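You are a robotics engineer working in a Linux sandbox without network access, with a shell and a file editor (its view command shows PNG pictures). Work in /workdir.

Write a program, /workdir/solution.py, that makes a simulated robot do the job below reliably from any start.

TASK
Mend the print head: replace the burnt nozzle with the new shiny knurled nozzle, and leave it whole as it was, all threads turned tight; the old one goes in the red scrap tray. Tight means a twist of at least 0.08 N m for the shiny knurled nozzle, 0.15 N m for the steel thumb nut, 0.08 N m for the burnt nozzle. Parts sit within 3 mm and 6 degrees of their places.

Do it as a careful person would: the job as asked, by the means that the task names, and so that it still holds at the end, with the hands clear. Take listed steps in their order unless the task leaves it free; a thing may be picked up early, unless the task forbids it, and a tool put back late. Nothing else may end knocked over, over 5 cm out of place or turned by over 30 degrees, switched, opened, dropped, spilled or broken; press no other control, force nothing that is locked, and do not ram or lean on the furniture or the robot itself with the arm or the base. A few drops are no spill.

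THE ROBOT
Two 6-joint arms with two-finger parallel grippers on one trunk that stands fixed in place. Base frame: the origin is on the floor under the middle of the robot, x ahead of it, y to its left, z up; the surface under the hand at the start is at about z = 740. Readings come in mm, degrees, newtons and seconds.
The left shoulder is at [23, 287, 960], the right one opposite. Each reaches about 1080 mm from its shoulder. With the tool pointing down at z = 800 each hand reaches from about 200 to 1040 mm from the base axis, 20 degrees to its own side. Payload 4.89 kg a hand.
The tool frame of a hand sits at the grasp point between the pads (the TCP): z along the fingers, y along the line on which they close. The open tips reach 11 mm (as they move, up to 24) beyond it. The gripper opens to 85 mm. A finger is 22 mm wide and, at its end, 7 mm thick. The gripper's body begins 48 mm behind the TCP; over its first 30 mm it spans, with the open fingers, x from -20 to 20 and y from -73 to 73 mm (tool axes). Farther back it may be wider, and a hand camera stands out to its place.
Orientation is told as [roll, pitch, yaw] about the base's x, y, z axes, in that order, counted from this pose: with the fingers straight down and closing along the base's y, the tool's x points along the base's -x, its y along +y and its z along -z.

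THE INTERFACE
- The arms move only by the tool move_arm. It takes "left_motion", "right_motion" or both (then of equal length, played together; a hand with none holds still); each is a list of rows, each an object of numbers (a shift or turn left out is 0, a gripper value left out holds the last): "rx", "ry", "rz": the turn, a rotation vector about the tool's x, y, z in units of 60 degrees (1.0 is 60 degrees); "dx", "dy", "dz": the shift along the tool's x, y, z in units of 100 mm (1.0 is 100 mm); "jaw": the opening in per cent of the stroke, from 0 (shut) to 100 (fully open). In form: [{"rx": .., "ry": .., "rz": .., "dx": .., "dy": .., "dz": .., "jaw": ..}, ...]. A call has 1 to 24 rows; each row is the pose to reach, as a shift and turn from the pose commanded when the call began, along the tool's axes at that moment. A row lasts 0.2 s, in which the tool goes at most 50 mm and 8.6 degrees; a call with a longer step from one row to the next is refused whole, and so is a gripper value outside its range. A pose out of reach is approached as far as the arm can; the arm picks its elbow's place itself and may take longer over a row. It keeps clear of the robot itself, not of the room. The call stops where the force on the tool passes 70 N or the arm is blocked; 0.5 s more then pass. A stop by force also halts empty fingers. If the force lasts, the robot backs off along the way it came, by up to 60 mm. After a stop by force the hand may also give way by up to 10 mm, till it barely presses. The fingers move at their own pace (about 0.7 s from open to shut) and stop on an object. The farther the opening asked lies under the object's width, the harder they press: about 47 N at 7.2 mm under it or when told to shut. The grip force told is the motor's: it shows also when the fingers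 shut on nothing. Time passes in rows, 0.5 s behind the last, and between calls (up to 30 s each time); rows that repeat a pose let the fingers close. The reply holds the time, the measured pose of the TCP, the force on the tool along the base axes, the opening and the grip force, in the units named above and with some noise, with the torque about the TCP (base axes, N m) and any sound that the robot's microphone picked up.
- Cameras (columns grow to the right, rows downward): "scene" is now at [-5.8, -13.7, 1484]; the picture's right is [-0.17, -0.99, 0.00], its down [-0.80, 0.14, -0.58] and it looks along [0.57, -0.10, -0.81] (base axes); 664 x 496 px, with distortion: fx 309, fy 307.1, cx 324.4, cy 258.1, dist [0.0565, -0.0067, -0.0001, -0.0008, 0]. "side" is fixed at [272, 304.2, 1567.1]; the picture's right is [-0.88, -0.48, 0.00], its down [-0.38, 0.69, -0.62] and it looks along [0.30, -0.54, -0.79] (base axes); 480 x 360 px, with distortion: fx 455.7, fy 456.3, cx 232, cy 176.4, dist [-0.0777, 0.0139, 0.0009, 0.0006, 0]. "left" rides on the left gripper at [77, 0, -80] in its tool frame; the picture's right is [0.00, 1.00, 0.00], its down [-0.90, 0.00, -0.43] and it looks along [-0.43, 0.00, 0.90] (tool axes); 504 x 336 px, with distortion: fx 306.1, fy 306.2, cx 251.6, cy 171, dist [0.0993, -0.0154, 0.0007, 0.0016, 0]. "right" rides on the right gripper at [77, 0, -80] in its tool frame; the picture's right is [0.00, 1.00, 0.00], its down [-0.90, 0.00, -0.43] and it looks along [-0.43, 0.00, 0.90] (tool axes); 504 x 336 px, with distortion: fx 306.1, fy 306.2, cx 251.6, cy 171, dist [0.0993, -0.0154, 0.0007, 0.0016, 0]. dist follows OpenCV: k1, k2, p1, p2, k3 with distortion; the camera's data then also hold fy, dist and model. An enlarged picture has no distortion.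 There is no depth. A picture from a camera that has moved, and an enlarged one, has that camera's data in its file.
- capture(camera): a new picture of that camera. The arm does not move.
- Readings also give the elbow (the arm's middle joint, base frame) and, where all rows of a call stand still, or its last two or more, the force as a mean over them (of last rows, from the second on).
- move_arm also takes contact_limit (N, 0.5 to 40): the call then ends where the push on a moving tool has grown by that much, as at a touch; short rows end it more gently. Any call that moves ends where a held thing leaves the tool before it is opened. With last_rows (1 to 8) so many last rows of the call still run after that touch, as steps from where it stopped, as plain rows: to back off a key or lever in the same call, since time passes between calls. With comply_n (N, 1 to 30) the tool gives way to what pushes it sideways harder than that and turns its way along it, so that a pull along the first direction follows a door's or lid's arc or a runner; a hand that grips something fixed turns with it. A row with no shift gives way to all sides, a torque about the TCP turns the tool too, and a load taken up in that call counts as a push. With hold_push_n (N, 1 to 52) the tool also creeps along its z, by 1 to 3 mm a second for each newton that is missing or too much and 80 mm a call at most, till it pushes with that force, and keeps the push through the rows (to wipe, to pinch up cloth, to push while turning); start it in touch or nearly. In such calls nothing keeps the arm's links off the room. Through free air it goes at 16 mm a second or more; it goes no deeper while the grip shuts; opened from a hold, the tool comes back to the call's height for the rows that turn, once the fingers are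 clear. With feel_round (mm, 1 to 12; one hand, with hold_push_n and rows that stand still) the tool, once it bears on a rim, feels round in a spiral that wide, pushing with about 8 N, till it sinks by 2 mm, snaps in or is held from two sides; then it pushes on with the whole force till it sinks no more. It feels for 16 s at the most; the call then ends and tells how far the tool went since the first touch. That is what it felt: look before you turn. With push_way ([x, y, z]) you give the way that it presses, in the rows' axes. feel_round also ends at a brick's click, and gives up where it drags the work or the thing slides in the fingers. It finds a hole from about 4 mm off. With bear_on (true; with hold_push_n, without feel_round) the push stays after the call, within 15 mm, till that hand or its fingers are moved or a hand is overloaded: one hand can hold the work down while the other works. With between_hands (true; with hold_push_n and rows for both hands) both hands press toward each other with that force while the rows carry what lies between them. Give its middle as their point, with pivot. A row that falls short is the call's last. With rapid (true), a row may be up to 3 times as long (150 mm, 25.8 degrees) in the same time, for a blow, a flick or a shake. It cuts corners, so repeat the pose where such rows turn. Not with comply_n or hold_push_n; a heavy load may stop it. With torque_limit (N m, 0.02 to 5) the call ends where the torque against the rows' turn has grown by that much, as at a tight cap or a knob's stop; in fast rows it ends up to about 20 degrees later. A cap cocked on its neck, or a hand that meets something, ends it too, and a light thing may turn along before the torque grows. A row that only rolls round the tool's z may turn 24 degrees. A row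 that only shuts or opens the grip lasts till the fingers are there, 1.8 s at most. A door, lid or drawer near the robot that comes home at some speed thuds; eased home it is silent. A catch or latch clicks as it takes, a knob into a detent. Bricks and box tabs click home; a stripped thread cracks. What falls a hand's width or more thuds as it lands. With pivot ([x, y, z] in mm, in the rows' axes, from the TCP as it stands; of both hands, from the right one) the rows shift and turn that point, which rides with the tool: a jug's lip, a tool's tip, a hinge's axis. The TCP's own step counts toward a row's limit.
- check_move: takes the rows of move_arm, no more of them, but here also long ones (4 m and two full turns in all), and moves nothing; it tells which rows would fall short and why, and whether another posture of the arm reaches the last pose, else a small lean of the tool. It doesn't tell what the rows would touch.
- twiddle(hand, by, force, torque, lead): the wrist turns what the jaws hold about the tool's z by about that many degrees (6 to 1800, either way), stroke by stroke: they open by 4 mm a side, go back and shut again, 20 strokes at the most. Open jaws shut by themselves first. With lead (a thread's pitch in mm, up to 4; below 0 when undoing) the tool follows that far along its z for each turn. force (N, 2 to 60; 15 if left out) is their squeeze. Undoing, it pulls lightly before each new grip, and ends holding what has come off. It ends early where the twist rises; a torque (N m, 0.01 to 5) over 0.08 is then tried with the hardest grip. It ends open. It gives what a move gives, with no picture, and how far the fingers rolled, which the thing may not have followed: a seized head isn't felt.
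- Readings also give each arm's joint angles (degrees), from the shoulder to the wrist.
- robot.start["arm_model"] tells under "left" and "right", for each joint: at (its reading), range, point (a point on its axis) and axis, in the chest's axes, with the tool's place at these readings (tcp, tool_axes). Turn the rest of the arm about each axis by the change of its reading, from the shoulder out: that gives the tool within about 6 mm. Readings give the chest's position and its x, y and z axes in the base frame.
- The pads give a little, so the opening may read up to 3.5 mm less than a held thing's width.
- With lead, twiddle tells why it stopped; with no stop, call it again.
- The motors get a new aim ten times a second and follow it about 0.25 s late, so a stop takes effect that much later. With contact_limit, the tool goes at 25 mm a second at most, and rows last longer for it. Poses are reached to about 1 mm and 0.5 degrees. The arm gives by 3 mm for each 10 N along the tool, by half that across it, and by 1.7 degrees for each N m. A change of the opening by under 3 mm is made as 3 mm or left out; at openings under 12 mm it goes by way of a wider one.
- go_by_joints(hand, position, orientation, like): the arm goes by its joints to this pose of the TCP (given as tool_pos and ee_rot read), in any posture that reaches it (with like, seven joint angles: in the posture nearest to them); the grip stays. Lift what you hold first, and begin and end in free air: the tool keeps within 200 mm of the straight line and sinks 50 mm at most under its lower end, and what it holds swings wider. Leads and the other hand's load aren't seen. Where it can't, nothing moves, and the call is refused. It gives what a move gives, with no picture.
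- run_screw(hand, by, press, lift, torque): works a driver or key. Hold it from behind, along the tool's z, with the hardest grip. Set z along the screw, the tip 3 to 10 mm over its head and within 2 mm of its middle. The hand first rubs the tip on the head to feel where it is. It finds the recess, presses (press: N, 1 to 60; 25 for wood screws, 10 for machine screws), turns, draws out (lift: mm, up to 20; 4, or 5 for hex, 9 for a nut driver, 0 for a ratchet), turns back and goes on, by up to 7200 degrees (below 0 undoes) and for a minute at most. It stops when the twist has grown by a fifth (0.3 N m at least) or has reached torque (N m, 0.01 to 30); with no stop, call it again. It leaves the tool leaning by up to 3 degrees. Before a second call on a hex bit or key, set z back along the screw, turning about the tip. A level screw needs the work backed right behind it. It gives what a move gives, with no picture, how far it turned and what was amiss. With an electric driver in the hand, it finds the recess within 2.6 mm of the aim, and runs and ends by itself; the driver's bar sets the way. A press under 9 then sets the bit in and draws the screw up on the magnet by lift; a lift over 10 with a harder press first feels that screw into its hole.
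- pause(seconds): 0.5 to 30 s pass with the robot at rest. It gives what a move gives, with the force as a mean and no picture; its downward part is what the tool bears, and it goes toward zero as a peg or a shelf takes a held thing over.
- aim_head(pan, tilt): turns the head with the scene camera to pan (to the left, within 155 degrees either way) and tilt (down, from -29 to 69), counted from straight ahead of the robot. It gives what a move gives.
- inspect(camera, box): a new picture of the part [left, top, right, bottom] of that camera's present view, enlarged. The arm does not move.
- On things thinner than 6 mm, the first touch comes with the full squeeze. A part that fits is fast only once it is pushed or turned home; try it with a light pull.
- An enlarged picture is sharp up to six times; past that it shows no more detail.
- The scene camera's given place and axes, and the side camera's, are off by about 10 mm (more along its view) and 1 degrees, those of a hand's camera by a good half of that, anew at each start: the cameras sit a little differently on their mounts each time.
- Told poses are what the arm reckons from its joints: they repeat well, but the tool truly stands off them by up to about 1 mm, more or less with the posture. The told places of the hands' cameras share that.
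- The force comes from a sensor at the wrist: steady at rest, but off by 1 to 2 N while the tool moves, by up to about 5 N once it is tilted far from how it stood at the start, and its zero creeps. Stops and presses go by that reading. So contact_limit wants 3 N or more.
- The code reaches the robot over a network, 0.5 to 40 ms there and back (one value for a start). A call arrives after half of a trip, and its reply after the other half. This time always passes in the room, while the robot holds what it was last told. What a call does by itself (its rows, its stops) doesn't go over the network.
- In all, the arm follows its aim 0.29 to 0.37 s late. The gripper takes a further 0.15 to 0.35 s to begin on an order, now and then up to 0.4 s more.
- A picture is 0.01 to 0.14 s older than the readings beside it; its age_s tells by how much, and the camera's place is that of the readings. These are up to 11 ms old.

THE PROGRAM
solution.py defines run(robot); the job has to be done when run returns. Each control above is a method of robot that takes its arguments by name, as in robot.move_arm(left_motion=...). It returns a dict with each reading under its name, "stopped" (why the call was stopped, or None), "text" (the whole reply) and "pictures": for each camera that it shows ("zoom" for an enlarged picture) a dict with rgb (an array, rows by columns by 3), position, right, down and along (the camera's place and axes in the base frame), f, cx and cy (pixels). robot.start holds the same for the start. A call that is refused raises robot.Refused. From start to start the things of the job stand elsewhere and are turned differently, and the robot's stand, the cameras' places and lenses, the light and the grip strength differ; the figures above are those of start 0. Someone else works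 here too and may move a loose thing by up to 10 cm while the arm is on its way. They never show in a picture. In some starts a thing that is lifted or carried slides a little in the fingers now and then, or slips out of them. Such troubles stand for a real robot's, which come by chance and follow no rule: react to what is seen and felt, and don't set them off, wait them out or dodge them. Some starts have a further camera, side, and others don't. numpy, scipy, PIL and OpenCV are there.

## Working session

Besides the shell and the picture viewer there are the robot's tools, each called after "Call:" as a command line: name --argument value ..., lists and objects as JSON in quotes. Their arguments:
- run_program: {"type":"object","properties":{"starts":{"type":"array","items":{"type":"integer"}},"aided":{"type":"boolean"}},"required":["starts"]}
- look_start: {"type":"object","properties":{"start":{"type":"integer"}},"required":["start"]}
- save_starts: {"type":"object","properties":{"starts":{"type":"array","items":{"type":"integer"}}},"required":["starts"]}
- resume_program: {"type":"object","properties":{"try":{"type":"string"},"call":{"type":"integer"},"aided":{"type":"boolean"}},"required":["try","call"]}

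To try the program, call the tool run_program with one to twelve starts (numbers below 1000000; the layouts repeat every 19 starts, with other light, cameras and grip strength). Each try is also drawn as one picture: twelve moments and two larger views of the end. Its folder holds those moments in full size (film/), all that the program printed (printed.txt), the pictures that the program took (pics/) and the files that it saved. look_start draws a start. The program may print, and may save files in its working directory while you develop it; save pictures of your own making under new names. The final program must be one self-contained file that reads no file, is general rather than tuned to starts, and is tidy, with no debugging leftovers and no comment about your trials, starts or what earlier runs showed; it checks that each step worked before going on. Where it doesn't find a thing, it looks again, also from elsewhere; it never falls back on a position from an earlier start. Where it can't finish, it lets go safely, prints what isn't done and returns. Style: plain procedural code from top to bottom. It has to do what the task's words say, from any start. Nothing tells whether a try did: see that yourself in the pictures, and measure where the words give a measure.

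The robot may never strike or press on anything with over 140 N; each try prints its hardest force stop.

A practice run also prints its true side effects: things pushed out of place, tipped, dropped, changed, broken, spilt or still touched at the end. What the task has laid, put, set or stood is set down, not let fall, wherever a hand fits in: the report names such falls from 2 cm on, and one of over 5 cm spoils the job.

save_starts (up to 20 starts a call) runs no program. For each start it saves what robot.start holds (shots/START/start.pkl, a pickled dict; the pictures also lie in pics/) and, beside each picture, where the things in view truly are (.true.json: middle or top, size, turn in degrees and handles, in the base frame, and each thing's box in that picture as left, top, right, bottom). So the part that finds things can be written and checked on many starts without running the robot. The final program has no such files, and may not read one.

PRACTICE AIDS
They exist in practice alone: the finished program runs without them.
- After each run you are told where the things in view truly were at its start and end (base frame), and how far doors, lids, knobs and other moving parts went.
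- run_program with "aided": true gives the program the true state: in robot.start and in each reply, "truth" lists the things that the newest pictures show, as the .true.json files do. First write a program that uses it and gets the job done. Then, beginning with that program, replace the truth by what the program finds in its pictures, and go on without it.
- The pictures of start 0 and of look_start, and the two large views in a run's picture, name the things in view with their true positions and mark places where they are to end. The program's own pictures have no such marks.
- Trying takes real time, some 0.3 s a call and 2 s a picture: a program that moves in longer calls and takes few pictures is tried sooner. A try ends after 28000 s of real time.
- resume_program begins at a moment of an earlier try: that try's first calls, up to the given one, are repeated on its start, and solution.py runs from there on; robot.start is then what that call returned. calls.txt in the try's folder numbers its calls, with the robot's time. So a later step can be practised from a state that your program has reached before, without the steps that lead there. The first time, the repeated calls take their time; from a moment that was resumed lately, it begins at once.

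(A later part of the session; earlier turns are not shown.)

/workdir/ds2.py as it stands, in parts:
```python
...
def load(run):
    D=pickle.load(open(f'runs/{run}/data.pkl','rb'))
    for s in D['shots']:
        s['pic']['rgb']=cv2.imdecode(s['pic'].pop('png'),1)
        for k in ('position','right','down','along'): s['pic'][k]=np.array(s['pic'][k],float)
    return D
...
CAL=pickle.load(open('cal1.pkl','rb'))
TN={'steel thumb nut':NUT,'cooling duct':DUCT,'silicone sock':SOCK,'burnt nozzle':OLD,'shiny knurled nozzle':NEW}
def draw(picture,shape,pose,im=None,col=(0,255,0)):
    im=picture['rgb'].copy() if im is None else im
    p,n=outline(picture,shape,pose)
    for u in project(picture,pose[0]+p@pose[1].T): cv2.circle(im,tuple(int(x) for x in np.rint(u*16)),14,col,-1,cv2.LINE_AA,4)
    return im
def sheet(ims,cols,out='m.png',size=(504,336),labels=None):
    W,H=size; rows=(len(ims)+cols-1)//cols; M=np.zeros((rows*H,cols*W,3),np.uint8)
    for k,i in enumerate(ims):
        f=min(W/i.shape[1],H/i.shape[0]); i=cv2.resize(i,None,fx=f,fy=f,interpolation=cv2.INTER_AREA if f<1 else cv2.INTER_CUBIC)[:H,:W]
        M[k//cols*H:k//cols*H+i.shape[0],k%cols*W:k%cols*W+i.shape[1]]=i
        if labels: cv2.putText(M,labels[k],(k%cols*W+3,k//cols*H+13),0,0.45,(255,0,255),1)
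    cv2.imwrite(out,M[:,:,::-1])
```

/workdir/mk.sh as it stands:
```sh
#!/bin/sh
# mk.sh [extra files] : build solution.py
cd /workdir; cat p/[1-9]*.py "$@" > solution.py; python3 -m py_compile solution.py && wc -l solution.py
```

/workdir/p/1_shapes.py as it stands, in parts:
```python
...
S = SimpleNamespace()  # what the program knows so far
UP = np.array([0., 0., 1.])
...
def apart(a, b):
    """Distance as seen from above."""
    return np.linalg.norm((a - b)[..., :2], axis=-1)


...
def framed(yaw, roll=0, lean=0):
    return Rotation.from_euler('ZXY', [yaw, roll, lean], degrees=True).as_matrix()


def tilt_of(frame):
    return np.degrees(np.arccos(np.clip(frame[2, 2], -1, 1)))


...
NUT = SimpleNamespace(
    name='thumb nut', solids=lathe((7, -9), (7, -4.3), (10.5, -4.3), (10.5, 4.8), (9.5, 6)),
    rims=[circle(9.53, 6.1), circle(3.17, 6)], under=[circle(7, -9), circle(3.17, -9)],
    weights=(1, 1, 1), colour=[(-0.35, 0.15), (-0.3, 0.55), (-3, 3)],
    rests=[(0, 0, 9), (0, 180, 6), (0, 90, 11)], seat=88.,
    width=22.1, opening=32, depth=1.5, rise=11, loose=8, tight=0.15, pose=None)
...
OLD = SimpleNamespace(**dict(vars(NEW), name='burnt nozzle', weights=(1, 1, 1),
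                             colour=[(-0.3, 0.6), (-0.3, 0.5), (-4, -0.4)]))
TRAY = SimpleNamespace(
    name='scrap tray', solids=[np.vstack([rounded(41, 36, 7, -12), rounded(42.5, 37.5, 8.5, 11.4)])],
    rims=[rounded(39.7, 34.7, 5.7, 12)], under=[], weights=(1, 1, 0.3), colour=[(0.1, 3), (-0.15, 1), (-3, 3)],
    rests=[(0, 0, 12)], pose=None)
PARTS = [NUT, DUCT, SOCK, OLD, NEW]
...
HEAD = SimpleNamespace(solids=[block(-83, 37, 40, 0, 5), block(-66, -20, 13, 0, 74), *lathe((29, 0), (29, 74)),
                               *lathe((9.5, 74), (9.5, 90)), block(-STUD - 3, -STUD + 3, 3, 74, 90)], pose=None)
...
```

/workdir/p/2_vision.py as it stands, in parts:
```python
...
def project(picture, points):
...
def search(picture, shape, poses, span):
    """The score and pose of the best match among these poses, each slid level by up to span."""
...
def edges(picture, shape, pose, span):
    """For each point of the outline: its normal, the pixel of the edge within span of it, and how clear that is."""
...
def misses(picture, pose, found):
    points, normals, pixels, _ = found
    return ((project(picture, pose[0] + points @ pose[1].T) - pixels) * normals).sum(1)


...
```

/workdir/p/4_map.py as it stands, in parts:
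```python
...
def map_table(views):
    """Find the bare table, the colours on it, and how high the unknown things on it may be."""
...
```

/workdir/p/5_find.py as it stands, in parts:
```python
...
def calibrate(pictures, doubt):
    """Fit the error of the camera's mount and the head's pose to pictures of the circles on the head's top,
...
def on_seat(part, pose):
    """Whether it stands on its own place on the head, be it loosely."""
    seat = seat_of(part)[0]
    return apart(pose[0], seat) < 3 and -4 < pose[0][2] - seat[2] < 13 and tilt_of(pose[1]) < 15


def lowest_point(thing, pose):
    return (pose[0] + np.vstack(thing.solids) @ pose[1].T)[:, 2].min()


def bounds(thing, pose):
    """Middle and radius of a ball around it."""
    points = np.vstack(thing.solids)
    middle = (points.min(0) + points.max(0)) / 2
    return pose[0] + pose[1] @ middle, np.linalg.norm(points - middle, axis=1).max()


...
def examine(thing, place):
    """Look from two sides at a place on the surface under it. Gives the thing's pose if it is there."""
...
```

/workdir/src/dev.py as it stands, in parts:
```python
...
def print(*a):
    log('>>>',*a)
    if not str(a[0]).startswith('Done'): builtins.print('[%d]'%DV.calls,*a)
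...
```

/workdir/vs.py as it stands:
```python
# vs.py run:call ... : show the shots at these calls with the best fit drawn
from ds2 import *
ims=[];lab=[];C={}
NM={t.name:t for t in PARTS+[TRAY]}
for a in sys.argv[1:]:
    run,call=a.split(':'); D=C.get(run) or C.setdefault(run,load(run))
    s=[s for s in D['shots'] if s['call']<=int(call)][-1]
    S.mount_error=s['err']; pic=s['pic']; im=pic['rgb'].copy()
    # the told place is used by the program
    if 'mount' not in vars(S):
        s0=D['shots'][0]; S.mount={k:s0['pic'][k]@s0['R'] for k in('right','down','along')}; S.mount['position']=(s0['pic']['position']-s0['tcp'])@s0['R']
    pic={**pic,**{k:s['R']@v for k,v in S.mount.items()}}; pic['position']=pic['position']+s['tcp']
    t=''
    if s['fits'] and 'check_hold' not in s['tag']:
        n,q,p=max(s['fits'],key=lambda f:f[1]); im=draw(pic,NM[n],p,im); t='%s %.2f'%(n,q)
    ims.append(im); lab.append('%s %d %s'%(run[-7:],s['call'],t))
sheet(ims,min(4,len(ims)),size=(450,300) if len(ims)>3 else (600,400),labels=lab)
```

View /workdir/m.png

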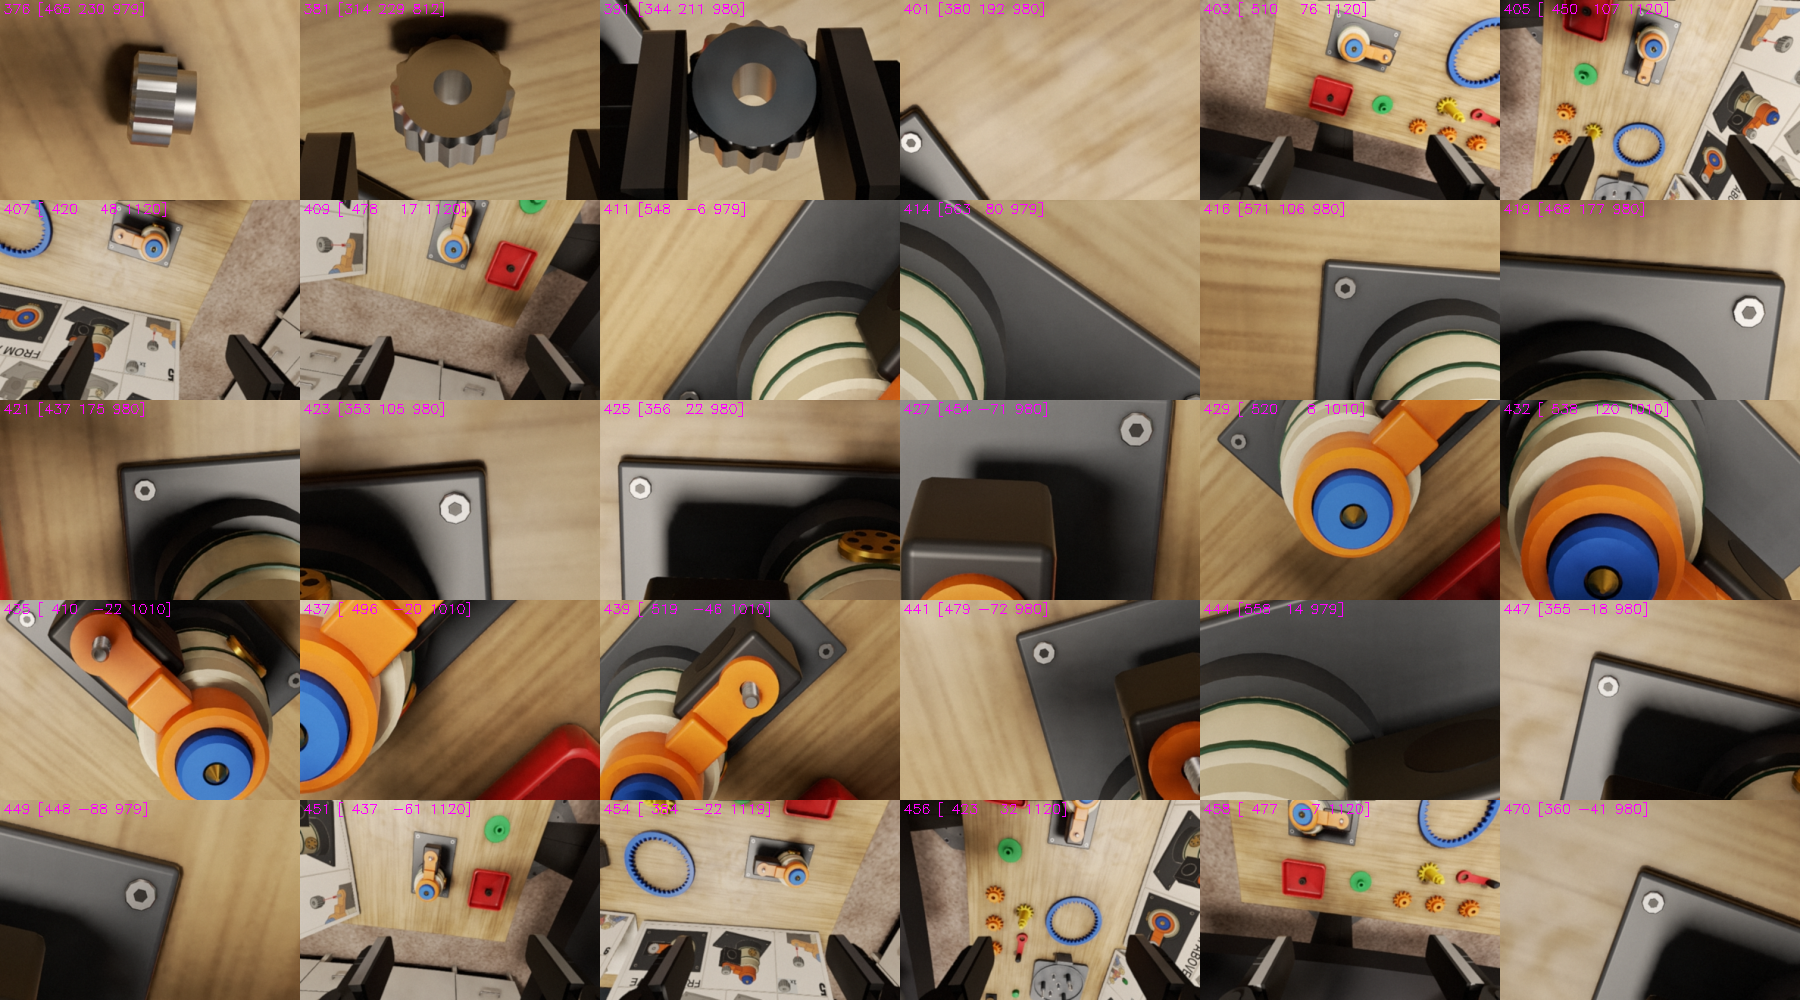

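```bash
cd /workdir && cat mkres.py; cat src/drop.py; cat > pv2.py <<'E'
import sys,glob,json,cv2,numpy as np
ims=[]
for run,a in (('040_start100',470),('040_start104',400)):
    fs=sorted((int(f.split('/')[-1].split('_')[0]),f) for f in glob.glob(f'runs/{run}/pics/*.png')); fs=[x for x in fs if x[0]>a]
    P=[json.load(open(f[:-3]+'json'))['position'] for n,f in fs]
    for k,(n,f) in enumerate(fs):
        if P[k][2]<960 and len(ims)<30:
            for j in (k-1,k):
                i=cv2.resize(cv2.imread(fs[j][1]),(300,200),interpolation=cv2.INTER_AREA); cv2.putText(i,'%s %d %s'%(run[-3:],fs[j][0],np.round(P[j]).astype(int)),(3,13),0,0.45,(255,0,255),1); ims.append(i)
ims+=[ims[0]*0]*(-len(ims)%6)
cv2.imwrite('m.png',np.vstack([np.hstack(ims[i:i+6]) for i in range(0,len(ims),6)]))
E
python3 pv2.py
```

```text
# mkres.py run call step[,step...] : build a solution that resumes there.  step = put_on:DUCT, take:DUCT ...
import sys,subprocess
from ds2 import *
run,call,steps=sys.argv[1],int(sys.argv[2]),sys.argv[3].split(',')
D=load(run); s=[s for s in D['shots'] if s['call']<=call][-1]; s0=D['shots'][0]
m=[m for m in D['maps']][0]
poses={}
mount={k:(s0['pic'][k]@s0['R']).tolist() for k in('right','down','along')}; mount['position']=((s0['pic']['position']-s0['tcp'])@s0['R']).tolist()
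for sh in D['shots']:
    if sh['call']<=call and 'examine' in sh['tag'] and sh['fits']:
        n,q,p=max(sh['fits'],key=lambda f:f[1])
        if q>0.33: poses[n]=(p[0].tolist(),p[1].tolist())
src='''
def run(robot):
    DV.truth={t['name']:t for t in robot.start.get('truth') or []}; DV.truth0=dict(DV.truth)
    globals()['park_right_arm']=lambda:None
    if 'left_tool_pos' not in robot.start: robot.start=robot.pause(seconds=0.5)
    get_ready(robot)
    j=S.now['left_joint angles']
    if abs(S.angles[2])<5: S.angles[0]=near(S.angles[0],j[6]-j[0])
    S.mount_error=np.array(%r); HEAD.pose=(np.array(%r),np.array(%r)); S.table=HEAD.pose[0][2]
    known=%r; S.mount={k:np.array(v) for k,v in %r.items()}
    for t in PARTS+[TRAY]:
        if t.name in known: t.pose=tuple(np.array(x) for x in known[t.name])
    try:
        jaws(60); survey(HEAD.pose[0])
        for f,p in %r:
            S.failures=1
            while S.failures<3:
                try: globals()[f](globals()[p]); log('>>> Done',f,p); break
                except Trouble as e: print(f,p,e); S.failures+=1; let_go()
    except Exception: traceback.print_exc(); traceback.print_exc(file=DV.log)
    pickle.dump(dict(shots=DV.shots,maps=DV.maps,truth0=DV.truth0),open('data.pkl','wb'))
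def get(p): locate(p); fetch(p); check_hold(); set_aside()
'''%(s['err'].tolist(),s['head'][0].tolist(),s['head'][1].tolist(),poses,mount,[tuple(x.split(':')) for x in steps])
open('src/res.py','w').write(src); print(subprocess.getoutput('./mk.sh src/dev.py src/res.py'),list(poses))

# ---- practice only: let each part fall once, somewhere on its way
DV.dropped=set(); DV.rng=None
_travel=travel
def travel(place,yaw,height=SAFE,jaw=None):
    if DV.rng is None: DV.rng=np.random.default_rng(int(abs(S.robot.start['left_tool_pos'][0])*10))
    if S.part and S.part.name not in DV.dropped and apart(np.array(place),S.aim)>30 and (DV.rng.random()<0.6 or S.part in NOZZLES or not on_head((S.part.pose[0],0))):
        DV.dropped.add(S.part.name)
        _travel(S.aim+(np.r_[place[:2],S.aim[2]]-S.aim)*DV.rng.uniform(0.15,0.85),S.angles[0])
        log('INJECT drop',S.part.name,'at',tcp()-HEAD.pose[0])
        jaws(60)
        raise Trouble('injected drop')
    return _travel(place,yaw,height,jaw)
```

View /workdir/m.png

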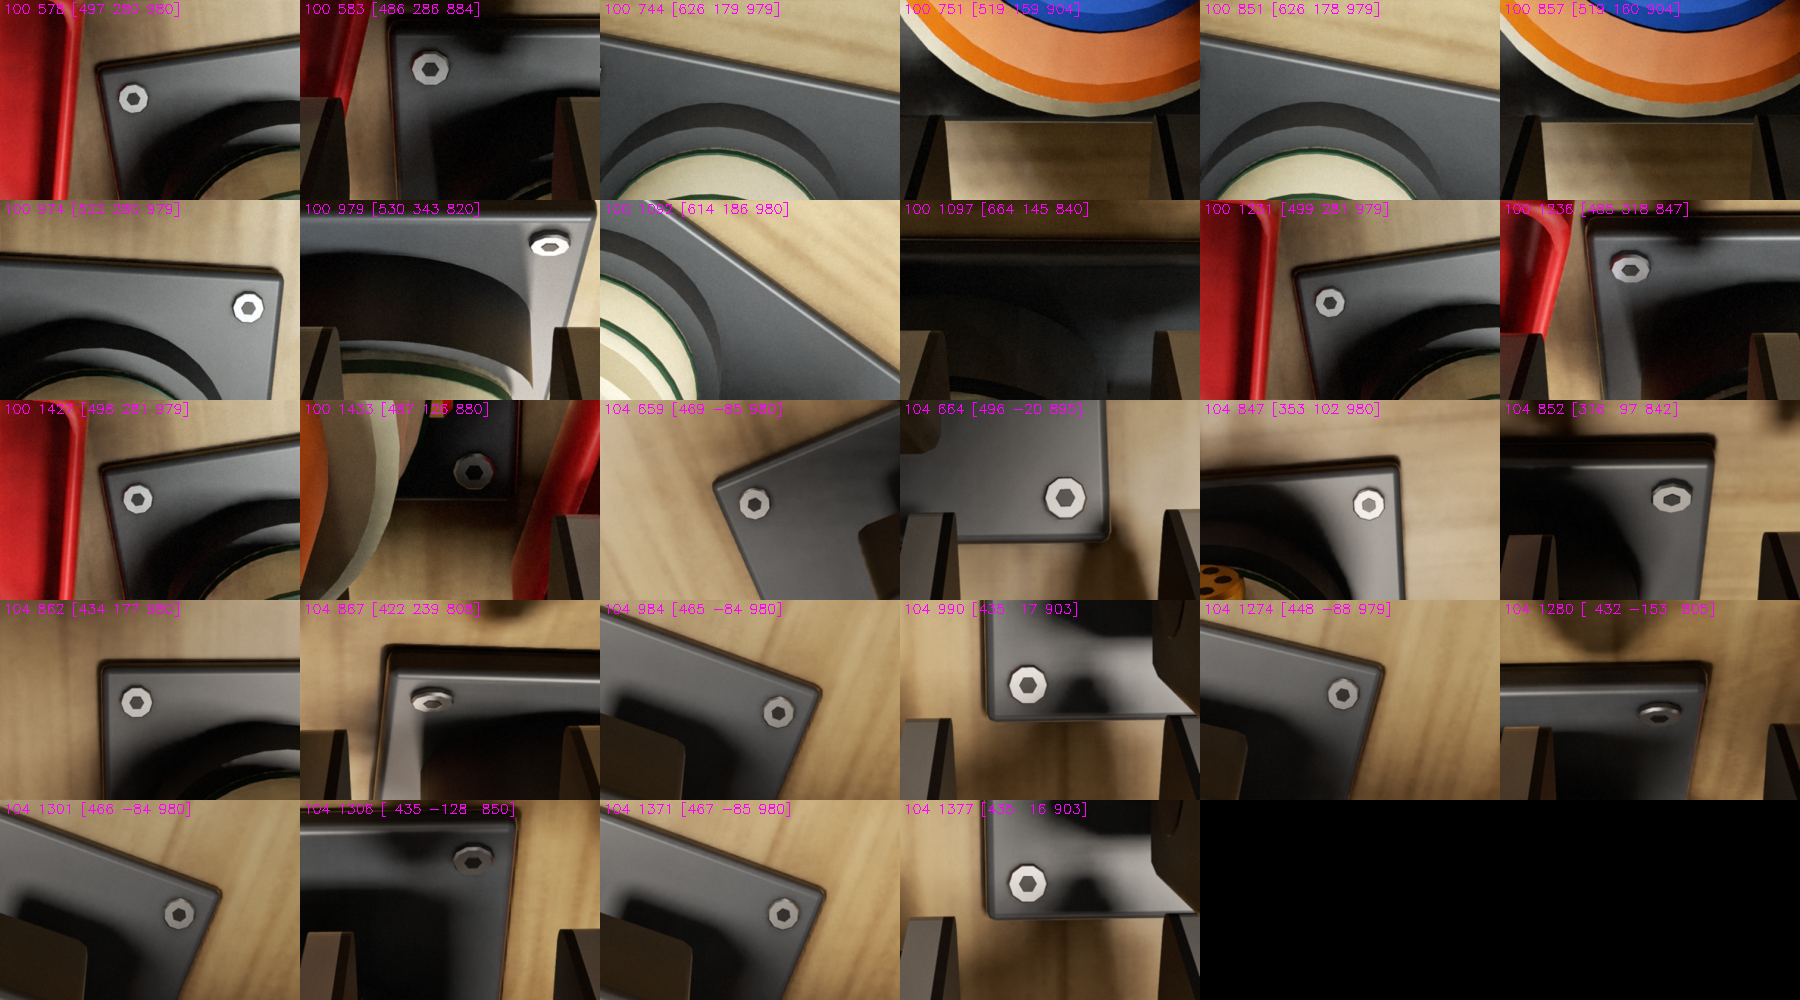

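```bash
cd /workdir && python3 - <<'E'
import glob,re,numpy as np,collections
R=collections.defaultdict(list)
for f in sorted(glob.glob('runs/0[23]*/log.txt')):
    if f[5:8]<'024': continue
    for l in open(f):
        m=re.search(r'examine:(.*?) \[.*?\] -> (None|\[(.*?)\] tilt (\S+)).*?q\[(.*?)\](?: err \[(.*?)\])?',l)
        if not m: continue
        q=max([float(x) for x in m.group(5).split()] or [0])
        if m.group(2)=='None':
            if q>0: R[m.group(1),'none'].append(q)
        else:
            t=float(m.group(4)); e=np.linalg.norm(np.array((m.group(6) or '0').split(),float)); p=np.array(m.group(3).split(),float)
            R[m.group(1),('FAR ' if e>6 else '')+('seat' if p[2]>60 else 'up' if t<20 else 'over' if t>160 else 'side')].append(q)
for k in sorted(R): v=np.sort(R[k]); print(k,len(v),v if len(v)<14 else ('low',v[:6].tolist(),'med',np.median(v),'top',v[-4:].tolist()))
E
grep -h "still_there:thumb nut" runs/0[23]*/log.txt | sed 's/.*nut //' | awk '{print $1,$2}' | sort | uniq -c | awk '{printf "%s:%s%s ",$1,$2,$3}'
```

```text
('burnt nozzle', 'FAR seat') 1 [0.32]
('burnt nozzle', 'FAR side') 4 [0.3  0.31 0.31 0.36]
('burnt nozzle', 'none') 138 ('low', [0.16, 0.16, 0.17, 0.17, 0.17, 0.17], 'med', np.float64(0.25), 'top', [0.33, 0.34, 0.34, 0.35])
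('burnt nozzle', 'side') 2 [0.57 0.6 ]
('burnt nozzle', 'up') 50 ('low', [0.56, 0.6, 0.6, 0.61, 0.61, 0.61], 'med', np.float64(0.655), 'top', [0.68, 0.69, 0.69, 0.69])
('cooling duct', 'FAR over') 1 [0.35]
('cooling duct', 'FAR side') 2 [0.33 0.39]
('cooling duct', 'none') 59 ('low', [0.04, 0.05, 0.05, 0.06, 0.07, 0.07], 'med', np.float64(0.14), 'top', [0.26, 0.28, 0.29, 0.3])
('cooling duct', 'over') 32 ('low', [0.32, 0.36, 0.37, 0.37, 0.37, 0.37], 'med', np.float64(0.45), 'top', [0.49, 0.49, 0.49, 0.5])
('cooling duct', 'seat') 30 ('low', [0.38, 0.42, 0.42, 0.42, 0.42, 0.43], 'med', np.float64(0.45), 'top', [0.49, 0.5, 0.5, 0.5])
('cooling duct', 'side') 15 ('low', [0.38, 0.4, 0.41, 0.42, 0.43, 0.44], 'med', np.float64(0.45), 'top', [0.49, 0.5, 0.51, 0.54])
('cooling duct', 'up') 81 ('low', [0.39, 0.4, 0.4, 0.41, 0.41, 0.41], 'med', np.float64(0.48), 'top', [0.57, 0.57, 0.58, 0.58])
('new nozzle', 'FAR side') 4 [0.31 0.31 0.32 0.33]
('new nozzle', 'none') 43 ('low', [0.16, 0.16, 0.21, 0.21, 0.22, 0.22], 'med', np.float64(0.3), 'top', [0.38, 0.39, 0.39, 0.4])
('new nozzle', 'seat') 25 ('low', [0.48, 0.5, 0.5, 0.5, 0.5, 0.52], 'med', np.float64(0.53), 'top', [0.55, 0.56, 0.57, 0.58])
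('new nozzle', 'side') 65 ('low', [0.4, 0.41, 0.43, 0.49, 0.51, 0.51], 'med', np.float64(0.57), 'top', [0.64, 0.65, 0.65, 0.66])
('scrap tray', 'none') 8 [0.27 0.28 0.29 0.29 0.29 0.29 0.3  0.4 ]
('scrap tray', 'up') 60 ('low', [0.3, 0.35, 0.35, 0.35, 0.35, 0.36], 'med', np.float64(0.45), 'top', [0.69, 0.7, 0.71, 0.71])
('silicone sock', 'none') 3 [0.33 0.8  0.81]
('silicone sock', 'seat') 24 ('low', [0.7, 0.73, 0.74, 0.74, 0.74, 0.75], 'med', np.float64(0.76), 'top', [0.79, 0.79, 0.8, 0.8])
('silicone sock', 'side') 15 ('low', [0.54, 0.56, 0.58, 0.59, 0.59, 0.59], 'med', np.float64(0.6), 'top', [0.64, 0.66, 0.67, 0.67])
('silicone sock', 'up') 79 ('low', [0.53, 0.53, 0.54, 0.54, 0.54, 0.54], 'med', np.float64(0.78), 'top', [0.82, 0.82, 0.82, 0.82])
('thumb nut', 'FAR over') 1 [0.38]
('thumb nut', 'FAR side') 2 [0.35 0.38]
('thumb nut', 'none') 7 [0.11 0.12 0.21 0.22 0.28 0.31 0.33]
('thumb nut', 'over') 2 [0.34 0.37]
('thumb nut', 'seat') 24 ('low', [0.5, 0.51, 0.51, 0.51, 0.52, 0.53], 'med', np.float64(0.53), 'top', [0.56, 0.56, 0.57, 0.57])
('thumb nut', 'side') 1 [0.49]
('thumb nut', 'up') 56 ('low', [0.41, 0.47, 0.49, 0.5, 0.51, 0.52], 'med', np.float64(0.54), 'top', [0.57, 0.57, 0.58, 0.59])
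1:Falseq[0.05] 1:Falseq[0.08] 1:Trueq[0.44] 1:Trueq[0.45] 2:Trueq[0.46] 3:Trueq[0.47] 5:Trueq[0.48] 2:Trueq[0.49] 1:Trueq[0.50] 2:Trueq[0.51] 1:Trueq[0.53] 3:Trueq[0.54] 3:Trueq[0.55] 1:Trueq[0.56] 4:Trueq[0.57] 1:Trueq[0.58] 2:Trueq[0.59] 1:Trueq[0.60] 2:Trueq[0.61] 1:Trueq[0.63] 1:Trueq[0.64] 
```

```bash
cd /workdir && grep -n "examine:thumb nut" runs/0[23]*/log.txt | grep -v "None" | grep -v "tilt [0-9]\.[0-9] " | sed 's/  */ /g' | cut -c1-190; python3 vs.py 024_start24:355 024_start24:357 024_start27:291 024_start27:293 2>&1 | tail -3
```

```text
runs/023_start0/log.txt:15:[67 295] examine:thumb nut [ 0. -54. 79.] -> [ -0.24 -54.39 76.69] tilt 17.0 az -91 yaw 0.1 q[0.41 0.37] err [10.01 77.14 68.46] truetilt 0
runs/023_start0/log.txt:19:[84 323] examine:thumb nut [ 0. -54. 66.] -> [ -0.34 -54.21 76.68] tilt 12.0 az -85 yaw -0.3 q[0.40 0.37] err [ 9.87 77.19 68.41] truetilt 0
runs/023_start0/log.txt:27:[111 360] examine:thumb nut [ 15. -132. 7.] -> [ -12.95 -131.96 1.92] tilt 176.0 az 149 yaw -173.5 q[0.33] err [-1.62 -0.92 -3.38] truetilt 0
runs/024_start24/log.txt:108:[357 1031] examine:thumb nut [ 46. -126. 0.] -> [ 51.94 -129.32 6.53] tilt 178.5 az 48 yaw 179.8 q[0.30 0.37 0.19] err [-0.21 0.47 1.33] truetilt 180
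runs/024_start27/log.txt:89:[293 987] examine:thumb nut [106. -2. 0.] -> [112.87 -6.37 5.9 ] tilt 178.2 az 63 yaw 179.7 q[0.32 0.38 0.24] err [23.75 37.15 -9.4 ] truetilt 1
runs/024_start27/log.txt:97:[322 1041] examine:thumb nut [-60. 92. 1.] -> [-62.19 93.77 10.58] tilt 90.3 az 179 yaw 62.6 q[0.23 0.23 0.49] err [ 0.22 -0.68 -0.21] truetilt 90
runs/025_start30/log.txt:20:[81 336] examine:thumb nut [30. 38. 0.] -> [13.32 42.32 24.19] tilt 91.6 az 90 yaw -93.8 q[0.35] err [122.43 196.98 17.43] truetilt 180
runs/025_start32/log.txt:20:[81 329] examine:thumb nut [ 38. -14. 0.] -> [ 14.24 -11.84 27.65] tilt 78.4 az 137 yaw 109.7 q[0.38] err [-44.99 85.16 20.35] truetilt 180
runs/025_start35/log.txt:20:[79 323] examine:thumb nut [98. 36. 0.] -> [104.72 30.93 6.95] tilt 178.2 az 47 yaw 179.3 q[0.30 0.34 0.22] err [0.69 0.08 1.65] truetilt 180
```

View /workdir/m.png

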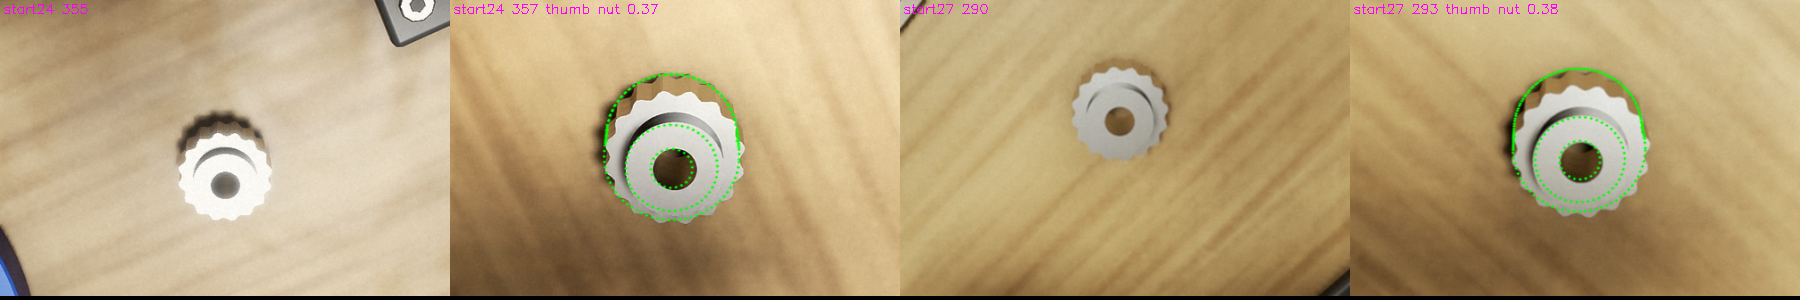

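```bash
cd /workdir && cat > t43.py <<'E'
exec(open("ds2.py").read())
import json,os
def pic(f):
    j=json.load(open(f[:-3]+'json')); j['rgb']=cv2.imread(f)[:,:,::-1].copy()
    for k in ('position','right','down','along'): j[k]=np.array(j[k],float)
    return j
travel=lambda *a,**k:None; S.angles=np.zeros(3); S.held=None
def hand_of(p):
    y=p['right']; z=UP; x=np.cross(y,z); return p['position']+77*x-80*z
OUT=[]
class Stop(Exception): pass
for run,head,a in (('040_start100',(515,163),452),('040_start104',(465,63),400)):
    fs=sorted((int(f.split('/')[-1].split('_')[0]),f) for f in glob.glob(f'runs/{run}/pics/*.png')); fs=[x for x in fs if x[0]>0]
    Z=[pic(f) for n,f in fs if 'zoom' in f and n<45][-8:]
    S.mount_error=np.zeros(6); HEAD.pose=(np.r_[head,740.],framed(90)); calibrate(Z[:4],40); calibrate(Z,14); print(HEAD.pose[0],S.mount_error)
    for p in PARTS: p.pose=None
    S.first_bare=None; map_table([(pic(f),230) for n,f in fs if 'left' in f and 45<n<62])
    L=[(n,pic(f)) for n,f in fs if n>a and 'zoom' in f]; seen=set()
    for (n,p),(m,q) in zip(L,L[1:]):
        h,g=hand_of(p),hand_of(q)
        if abs(h[2]-900)>4 or abs(g[2]-900)>4 or apart(h,g)>36 or abs(p['right']@q['right'])>0.3: continue
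        key=tuple(np.round(np.r_[h[:2],g[:2]]/6))
        if key in seen: continue
        seen.add(key); OUT.append(dict(run=run,n=n,pics=[p,q],place=np.r_[h[:2],740],err=S.mount_error.copy(),head=HEAD.pose,tone=S.table_tone,true=False))
for run,call in (('024_start24',357),('024_start27',293),('024_start27',322),('025_start35',79),('039_start62',359),('039_start65',318)):
    D=load(run); sh=D['shots']; s0=sh[0]; i=[k for k,s in enumerate(sh) if s['call']<=call][-1]
    mount={k:s0['pic'][k]@s0['R'] for k in('right','down','along')}; mount['position']=(s0['pic']['position']-s0['tcp'])@s0['R']
    pics=[]
    for s in sh[i-1:i+1]:
        p={**s['pic'],**{k:s['R']@v for k,v in mount.items()}}; p['position']=p['position']+s['tcp']; pics.append(p)
    OUT.append(dict(run=run,n=call,pics=pics,place=np.r_[sh[i-1]['tcp'][:2],s['head'][0][2]],err=s['err'],head=s['head'],tone=D['maps'][0]['tone'],true=True))
print(len(OUT)); pickle.dump(OUT,open('nut.pkl','wb'))
E
timeout 500 python3 t43.py
cat > t44.py <<'E'
exec(open("ds2.py").read())
DATA=pickle.load(open('nut.pkl','rb')); travel=lambda *a,**k:None; S.angles=np.zeros(3); S.held=None
_r=refine; F=[]
def refine(*a):
    r=_r(*a); F.append(r); return r
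ims=[];lab=[]
for d in DATA:
    S.mount_error=d['err']; HEAD.pose=d['head']; S.table=HEAD.pose[0][2]; S.table_tone=d['tone']; F.clear()
    it=iter(d['pics']); close_up=lambda *a:next(it)
    p=examine(NUT,d['place'])
    if p is not None:
        q=[f[0] for f in F if f[1] is p][0]; cl=[]
        for pic in d['pics']:
            e=edges(pic,NUT,p,0.7); ok=e[3]*(np.abs(misses(pic,p,e))<0.45); ang=(np.degrees(np.arctan2(e[1][:,1],e[1][:,0]))+22.5)%180//45
            cl.append([ok[ang==k].mean() for k in range(4)])
        print(d['run'],d['n'],d['true'],'q %.2f'%q,p[0]-HEAD.pose[0],'tilt %.0f low %.1f'%(tilt_of(p[1]),lowest_point(NUT,p)-S.table),np.array(cl).ravel())
        ims.append(draw(d['pics'][1],NUT,p)); lab.append('%d %.2f'%(d['n'],q))
sheet(ims,6,size=(300,200),labels=lab)
E
timeout 500 python3 t44.py
```

```text
[515.45 164.89 740.  ] [ 3.15  3.06  5.06  0.34  0.13 -0.1 ]
[464.72  62.16 740.  ] [-5.53  2.43 -3.46 -0.25  0.16 -0.78]
123
040_start100 533 False q 0.43 [-31.29  39.87   9.77] tilt 97 low -1.2 [0.65 0.   0.3  0.29 0.3  0.32 0.32 0.18]
040_start100 535 False q 0.31 [-43.46  34.59  18.84] tilt 95 low 8.0 [0.27 0.22 0.08 0.08 0.06 0.1  0.55 0.38]
040_start100 553 False q 0.40 [-29.57  40.78  18.36] tilt 90 low 7.8 [0.68 0.27 0.09 0.39 0.3  0.13 0.25 0.14]
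040_start100 663 False q 0.35 [ 32.99 -28.66   5.88] tilt 92 low -4.8 [0.07 0.14 0.33 0.31 0.56 0.4  0.1  0.07]
040_start100 686 False q 0.37 [ 35.75 -11.55  16.93] tilt 90 low 6.4 [0.63 0.24 0.09 0.04 0.07 0.07 0.39 0.13]
040_start100 727 False q 0.39 [ 37.2  -23.25  14.42] tilt 96 low 3.5 [0.14 0.69 0.08 0.05 0.01 0.06 0.31 0.34]
040_start100 741 False q 0.40 [36.37 -5.73 18.83] tilt 91 low 8.3 [0.64 0.49 0.14 0.   0.07 0.09 0.4  0.2 ]
040_start100 806 False q 0.41 [ 37.83 -23.66  20.04] tilt 97 low 9.0 [0.13 0.68 0.01 0.06 0.13 0.08 0.29 0.37]
040_start100 939 False q 0.36 [ 35.7  -21.81   7.4 ] tilt 94 low -3.4 [0.17 0.52 0.16 0.04 0.02 0.04 0.21 0.58]
040_start100 967 False q 0.36 [ 36.7  -25.74  10.16] tilt 95 low -0.7 [0.25 0.49 0.09 0.07 0.05 0.04 0.17 0.54]
040_start100 972 False q 0.36 [15.17 40.16 19.48] tilt 88 low 8.8 [0.65 0.49 0.09 0.02 0.07 0.06 0.32 0.11]
040_start100 1187 False q 0.43 [-31.2   39.72   9.87] tilt 97 low -1.1 [0.65 0.03 0.29 0.28 0.29 0.33 0.28 0.2 ]
040_start100 1414 False q 0.35 [-29.79  41.42  17.7 ] tilt 92 low 7.0 [0.49 0.02 0.1  0.33 0.28 0.36 0.35 0.2 ]
040_start104 447 False q 0.40 [-10.27 -76.88   9.63] tilt 91 low -1.0 [0.66 0.29 0.02 0.   0.01 0.03 0.44 0.23]
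040_start104 563 False q 0.47 [31.04 42.44 11.87] tilt 96 low 0.9 [0.63 0.23 0.27 0.   0.32 0.04 0.54 0.38]
040_start104 622 False q 0.37 [ -7.91 -76.51   7.63] tilt 91 low -2.9 [0.68 0.2  0.02 0.   0.01 0.04 0.33 0.22]
040_start104 656 False q 0.37 [ 32.09 -76.6    5.37] tilt 93 low -5.4 [0.59 0.   0.28 0.2  0.09 0.31 0.2  0.03]
040_start104 674 False q 0.38 [ 32.13 -76.88   5.62] tilt 94 low -5.2 [0.61 0.   0.3  0.26 0.1  0.3  0.22 0.02]
040_start104 715 False q 0.44 [ -7.02 -77.22  10.22] tilt 96 low -0.7 [0.63 0.02 0.05 0.63 0.05 0.55 0.25 0.03]
040_start104 774 False q 0.41 [ -8.37 -76.54   6.77] tilt 91 low -3.8 [0.68 0.27 0.02 0.   0.01 0.03 0.45 0.24]
040_start104 982 False q 0.41 [-29.7  -78.01  18.24] tilt 95 low 7.4 [0.73 0.37 0.07 0.19 0.22 0.21 0.31 0.27]
040_start104 996 False q 0.46 [-32.8  -77.17   6.98] tilt 98 low -4.1 [0.46 0.64 0.15 0.26 0.11 0.02 0.39 0.53]
040_start104 1045 False q 0.37 [ -7.91 -76.56   6.91] tilt 91 low -3.7 [0.67 0.18 0.02 0.   0.02 0.02 0.32 0.25]
024_start24 357 True q 0.37 [  51.93 -129.3     6.51] tilt 178 low 0.3 [0.29 0.29 0.42 0.29 0.47 0.41 0.44 0.33]
024_start27 293 True q 0.37 [112.87  -6.36   5.99] tilt 178 low -0.3 [0.4  0.29 0.32 0.23 0.52 0.4  0.35 0.34]
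024_start27 322 True q 0.49 [-62.19  93.78  10.58] tilt 90 low 0.1 [0.6  0.29 0.54 0.42 0.19 0.44 0.44 0.35]
025_start35 79 True q 0.34 [104.7   30.96   6.93] tilt 178 low 0.6 [0.4  0.3  0.33 0.25 0.44 0.26 0.4  0.29]
039_start62 359 True q 0.55 [27.86 97.74  9.06] tilt 4 low -0.4 [0.43 0.48 0.62 0.55 0.45 0.67 0.7  0.46]
039_start65 318 True q 0.55 [ 89.53 -33.63   8.55] tilt 3 low -0.8 [0.37 0.63 0.64 0.5  0.52 0.68 0.73 0.58]
```

View /workdir/m.png

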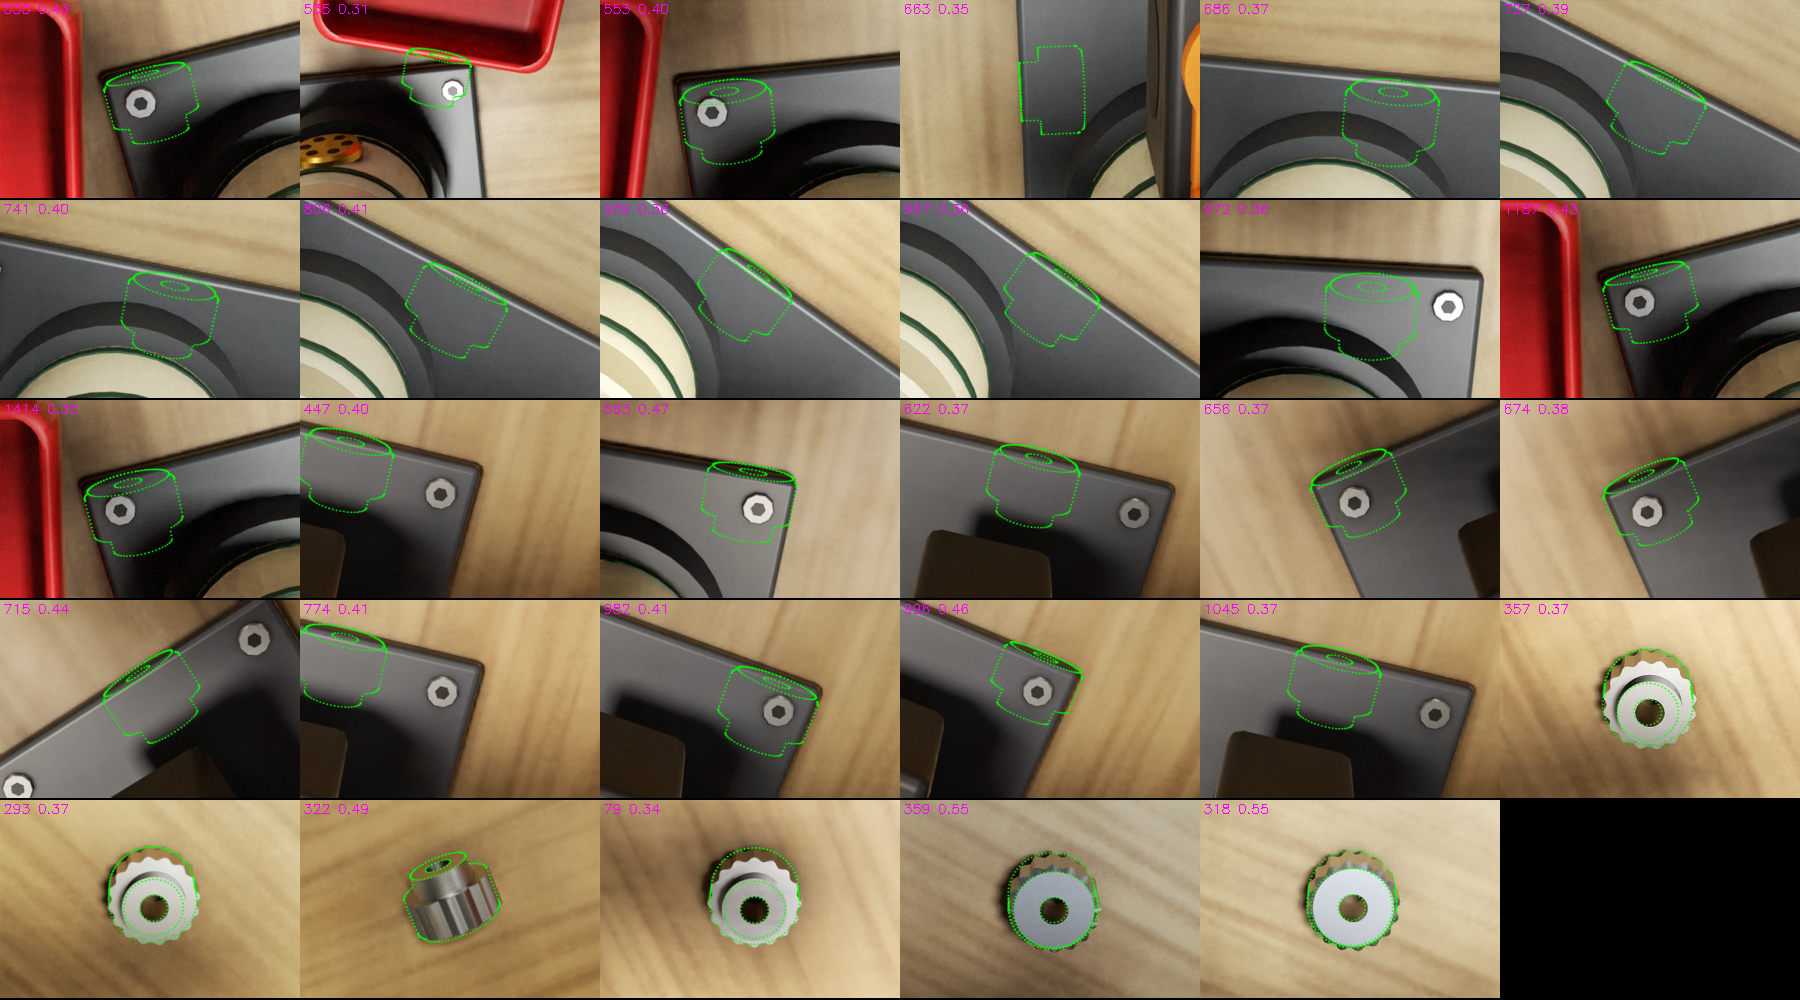

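```bash
cd /workdir && cat > t45.py <<'E'
exec(open("ds2.py").read())
import os,collections
def sectors(pic,thing,pose,n=8):
    e=edges(pic,thing,pose,0.7); ok=e[3]*(np.abs(misses(pic,pose,e))<0.45)
    px=e[2]-project(pic,bounds(thing,pose)[0]); k=(np.degrees(np.arctan2(px[:,1],px[:,0]))%360//(360/n)).astype(int)
    return np.sort(np.bincount(k,ok,n)/np.bincount(k,None,n).clip(1))
def meas(pics,thing,pose):
    s=np.array([sectors(p,thing,pose) for p in pics]); return s[:,:4].mean()
R=collections.defaultdict(list)
DATA=pickle.load(open('nut.pkl','rb')); travel=lambda *a,**k:None; S.angles=np.zeros(3); S.held=None
for d in DATA:
    S.mount_error=d['err']; HEAD.pose=d['head']; S.table=HEAD.pose[0][2]; S.table_tone=d['tone']
    for th in (NUT,OLD):
        it=iter(d['pics']); close_up=lambda *a:next(it)
        p=examine(th,d['place'])
        if p is not None and not on_seat(th,p): R[th.name,'T' if d['true'] and th is NUT else 'false'].append(meas(d['pics'],th,p))
NM={t.name:t for t in PARTS+[TRAY]}
for run in sorted(os.listdir('runs')):
    if run[:3] not in('024','025','038','039','030','031','032','033','034','035','036','037') or not os.path.exists(f'runs/{run}/data.pkl'): continue
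    D=load(run); sh=D['shots']; s0=sh[0]
    mount={k:s0['pic'][k]@s0['R'] for k in('right','down','along')}; mount['position']=(s0['pic']['position']-s0['tcp'])@s0['R']
    if run[:3] in('030','031','032','033','034','035','036','037'): mount=None
    for a,b in zip(sh,sh[1:]):
        if 'examine' in a['tag'].split(' ')[-1]+a['tag'] and a['tag']==b['tag'] and b['fits'] and not a['fits'] and 'examine' in b['tag']:
            n,q,p=max(b['fits'],key=lambda f:f[1])
            if q<0.3: continue
            pics=[]
            for s in(a,b):
                pic=s['pic']
                if mount: pic={**pic,**{k:s['R']@v for k,v in mount.items()}}; pic['position']=pic['position']+s['tcp']
                pics.append(pic)
            S.mount_error=b['err']; th=NM[n]; t=b['truth'].get({'thumb nut':'steel thumb nut','new nozzle':'shiny knurled nozzle'}.get(n,n))
            far=t is None or np.linalg.norm(bounds(th,p)[0]-t['centre'])>8; ti=tilt_of(p[1])
            R[n,'far' if far else 'seat' if p[0][2]>800 else 'up' if ti<20 else 'over' if ti>160 else 'side'].append(meas(pics,th,p))
for k in sorted(R): v=np.sort(R[k]); print(k,len(v),v if len(v)<30 else ('low',v[:6].round(2).tolist(),'med',np.median(v).round(2),'top',v[-6:].round(2).tolist()))
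E
timeout 570 python3 t45.py
```

```text
('burnt nozzle', 'false') 1 [0.43]
('burnt nozzle', 'far') 14 [0.06 0.07 0.1  0.12 0.13 0.14 0.15 0.15 0.17 0.18 0.18 0.19 0.2  0.21]
('burnt nozzle', 'side') 3 [0.25 0.42 0.43]
('burnt nozzle', 'up') 50 ('low', [0.34, 0.39, 0.4, 0.4, 0.41, 0.43], 'med', np.float64(0.5), 'top', [0.55, 0.56, 0.57, 0.57, 0.58, 0.58])
('cooling duct', 'far') 2 [0.06 0.09]
('cooling duct', 'over') 25 [0.02 0.02 0.03 0.03 0.03 0.04 0.04 0.04 0.04 0.04 0.04 0.05 0.05 0.05 0.08 0.12 0.14 0.15 0.17 0.17 0.19 0.23 0.27 0.28 0.33]
('cooling duct', 'seat') 30 ('low', [0.19, 0.25, 0.27, 0.29, 0.29, 0.29], 'med', np.float64(0.35), 'top', [0.39, 0.4, 0.4, 0.4, 0.41, 0.42])
('cooling duct', 'side') 15 [0.08 0.1  0.11 0.11 0.11 0.2  0.27 0.28 0.32 0.37 0.42 0.43 0.44 0.46 0.48]
('cooling duct', 'up') 79 ('low', [0.01, 0.03, 0.04, 0.04, 0.22, 0.25], 'med', np.float64(0.34), 'top', [0.43, 0.43, 0.43, 0.44, 0.44, 0.45])
('new nozzle', 'far') 5 [0.1  0.11 0.12 0.13 0.14]
('new nozzle', 'seat') 25 [0.26 0.27 0.27 0.28 0.29 0.31 0.33 0.33 0.34 0.34 0.34 0.35 0.35 0.35 0.37 0.37 0.38 0.38 0.39 0.4  0.41 0.42 0.43 0.44 0.46]
('new nozzle', 'side') 60 ('low', [0.31, 0.35, 0.36, 0.36, 0.37, 0.37], 'med', np.float64(0.47), 'top', [0.55, 0.56, 0.56, 0.56, 0.57, 0.59])
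('scrap tray', 'up') 61 ('low', [0.12, 0.12, 0.13, 0.14, 0.16, 0.17], 'med', np.float64(0.24), 'top', [0.59, 0.6, 0.6, 0.63, 0.65, 0.66])
('silicone sock', 'seat') 24 [0.58 0.62 0.65 0.66 0.67 0.67 0.68 0.69 0.69 0.69 0.71 0.71 0.72 0.72 0.74 0.74 0.75 0.75 0.76 0.77 0.77 0.78 0.78 0.79]
('silicone sock', 'side') 16 [0.12 0.14 0.18 0.27 0.35 0.39 0.42 0.43 0.43 0.43 0.44 0.45 0.45 0.49 0.5  0.51]
('silicone sock', 'up') 81 ('low', [0.08, 0.09, 0.09, 0.09, 0.09, 0.09], 'med', np.float64(0.7), 'top', [0.8, 0.8, 0.8, 0.8, 0.8, 0.8])
('thumb nut', 'T') 6 [0.25 0.3  0.3  0.35 0.43 0.48]
('thumb nut', 'false') 23 [0.05 0.05 0.06 0.07 0.07 0.08 0.09 0.09 0.09 0.09 0.1  0.1  0.1  0.11 0.11 0.12 0.13 0.13 0.14 0.14 0.14 0.14 0.19]
('thumb nut', 'far') 5 [0.03 0.06 0.06 0.07 0.3 ]
('thumb nut', 'over') 2 [0.25 0.3 ]
('thumb nut', 'seat') 24 [0.37 0.38 0.38 0.38 0.38 0.39 0.4  0.4  0.4  0.4  0.4  0.4  0.41 0.41 0.41 0.41 0.42 0.42 0.42 0.43 0.43 0.44 0.45 0.46]
('thumb nut', 'side') 1 [0.35]
('thumb nut', 'up') 56 ('low', [0.33, 0.37, 0.38, 0.38, 0.39, 0.39], 'med', np.float64(0.42), 'top', [0.46, 0.47, 0.47, 0.47, 0.47, 0.51])
```

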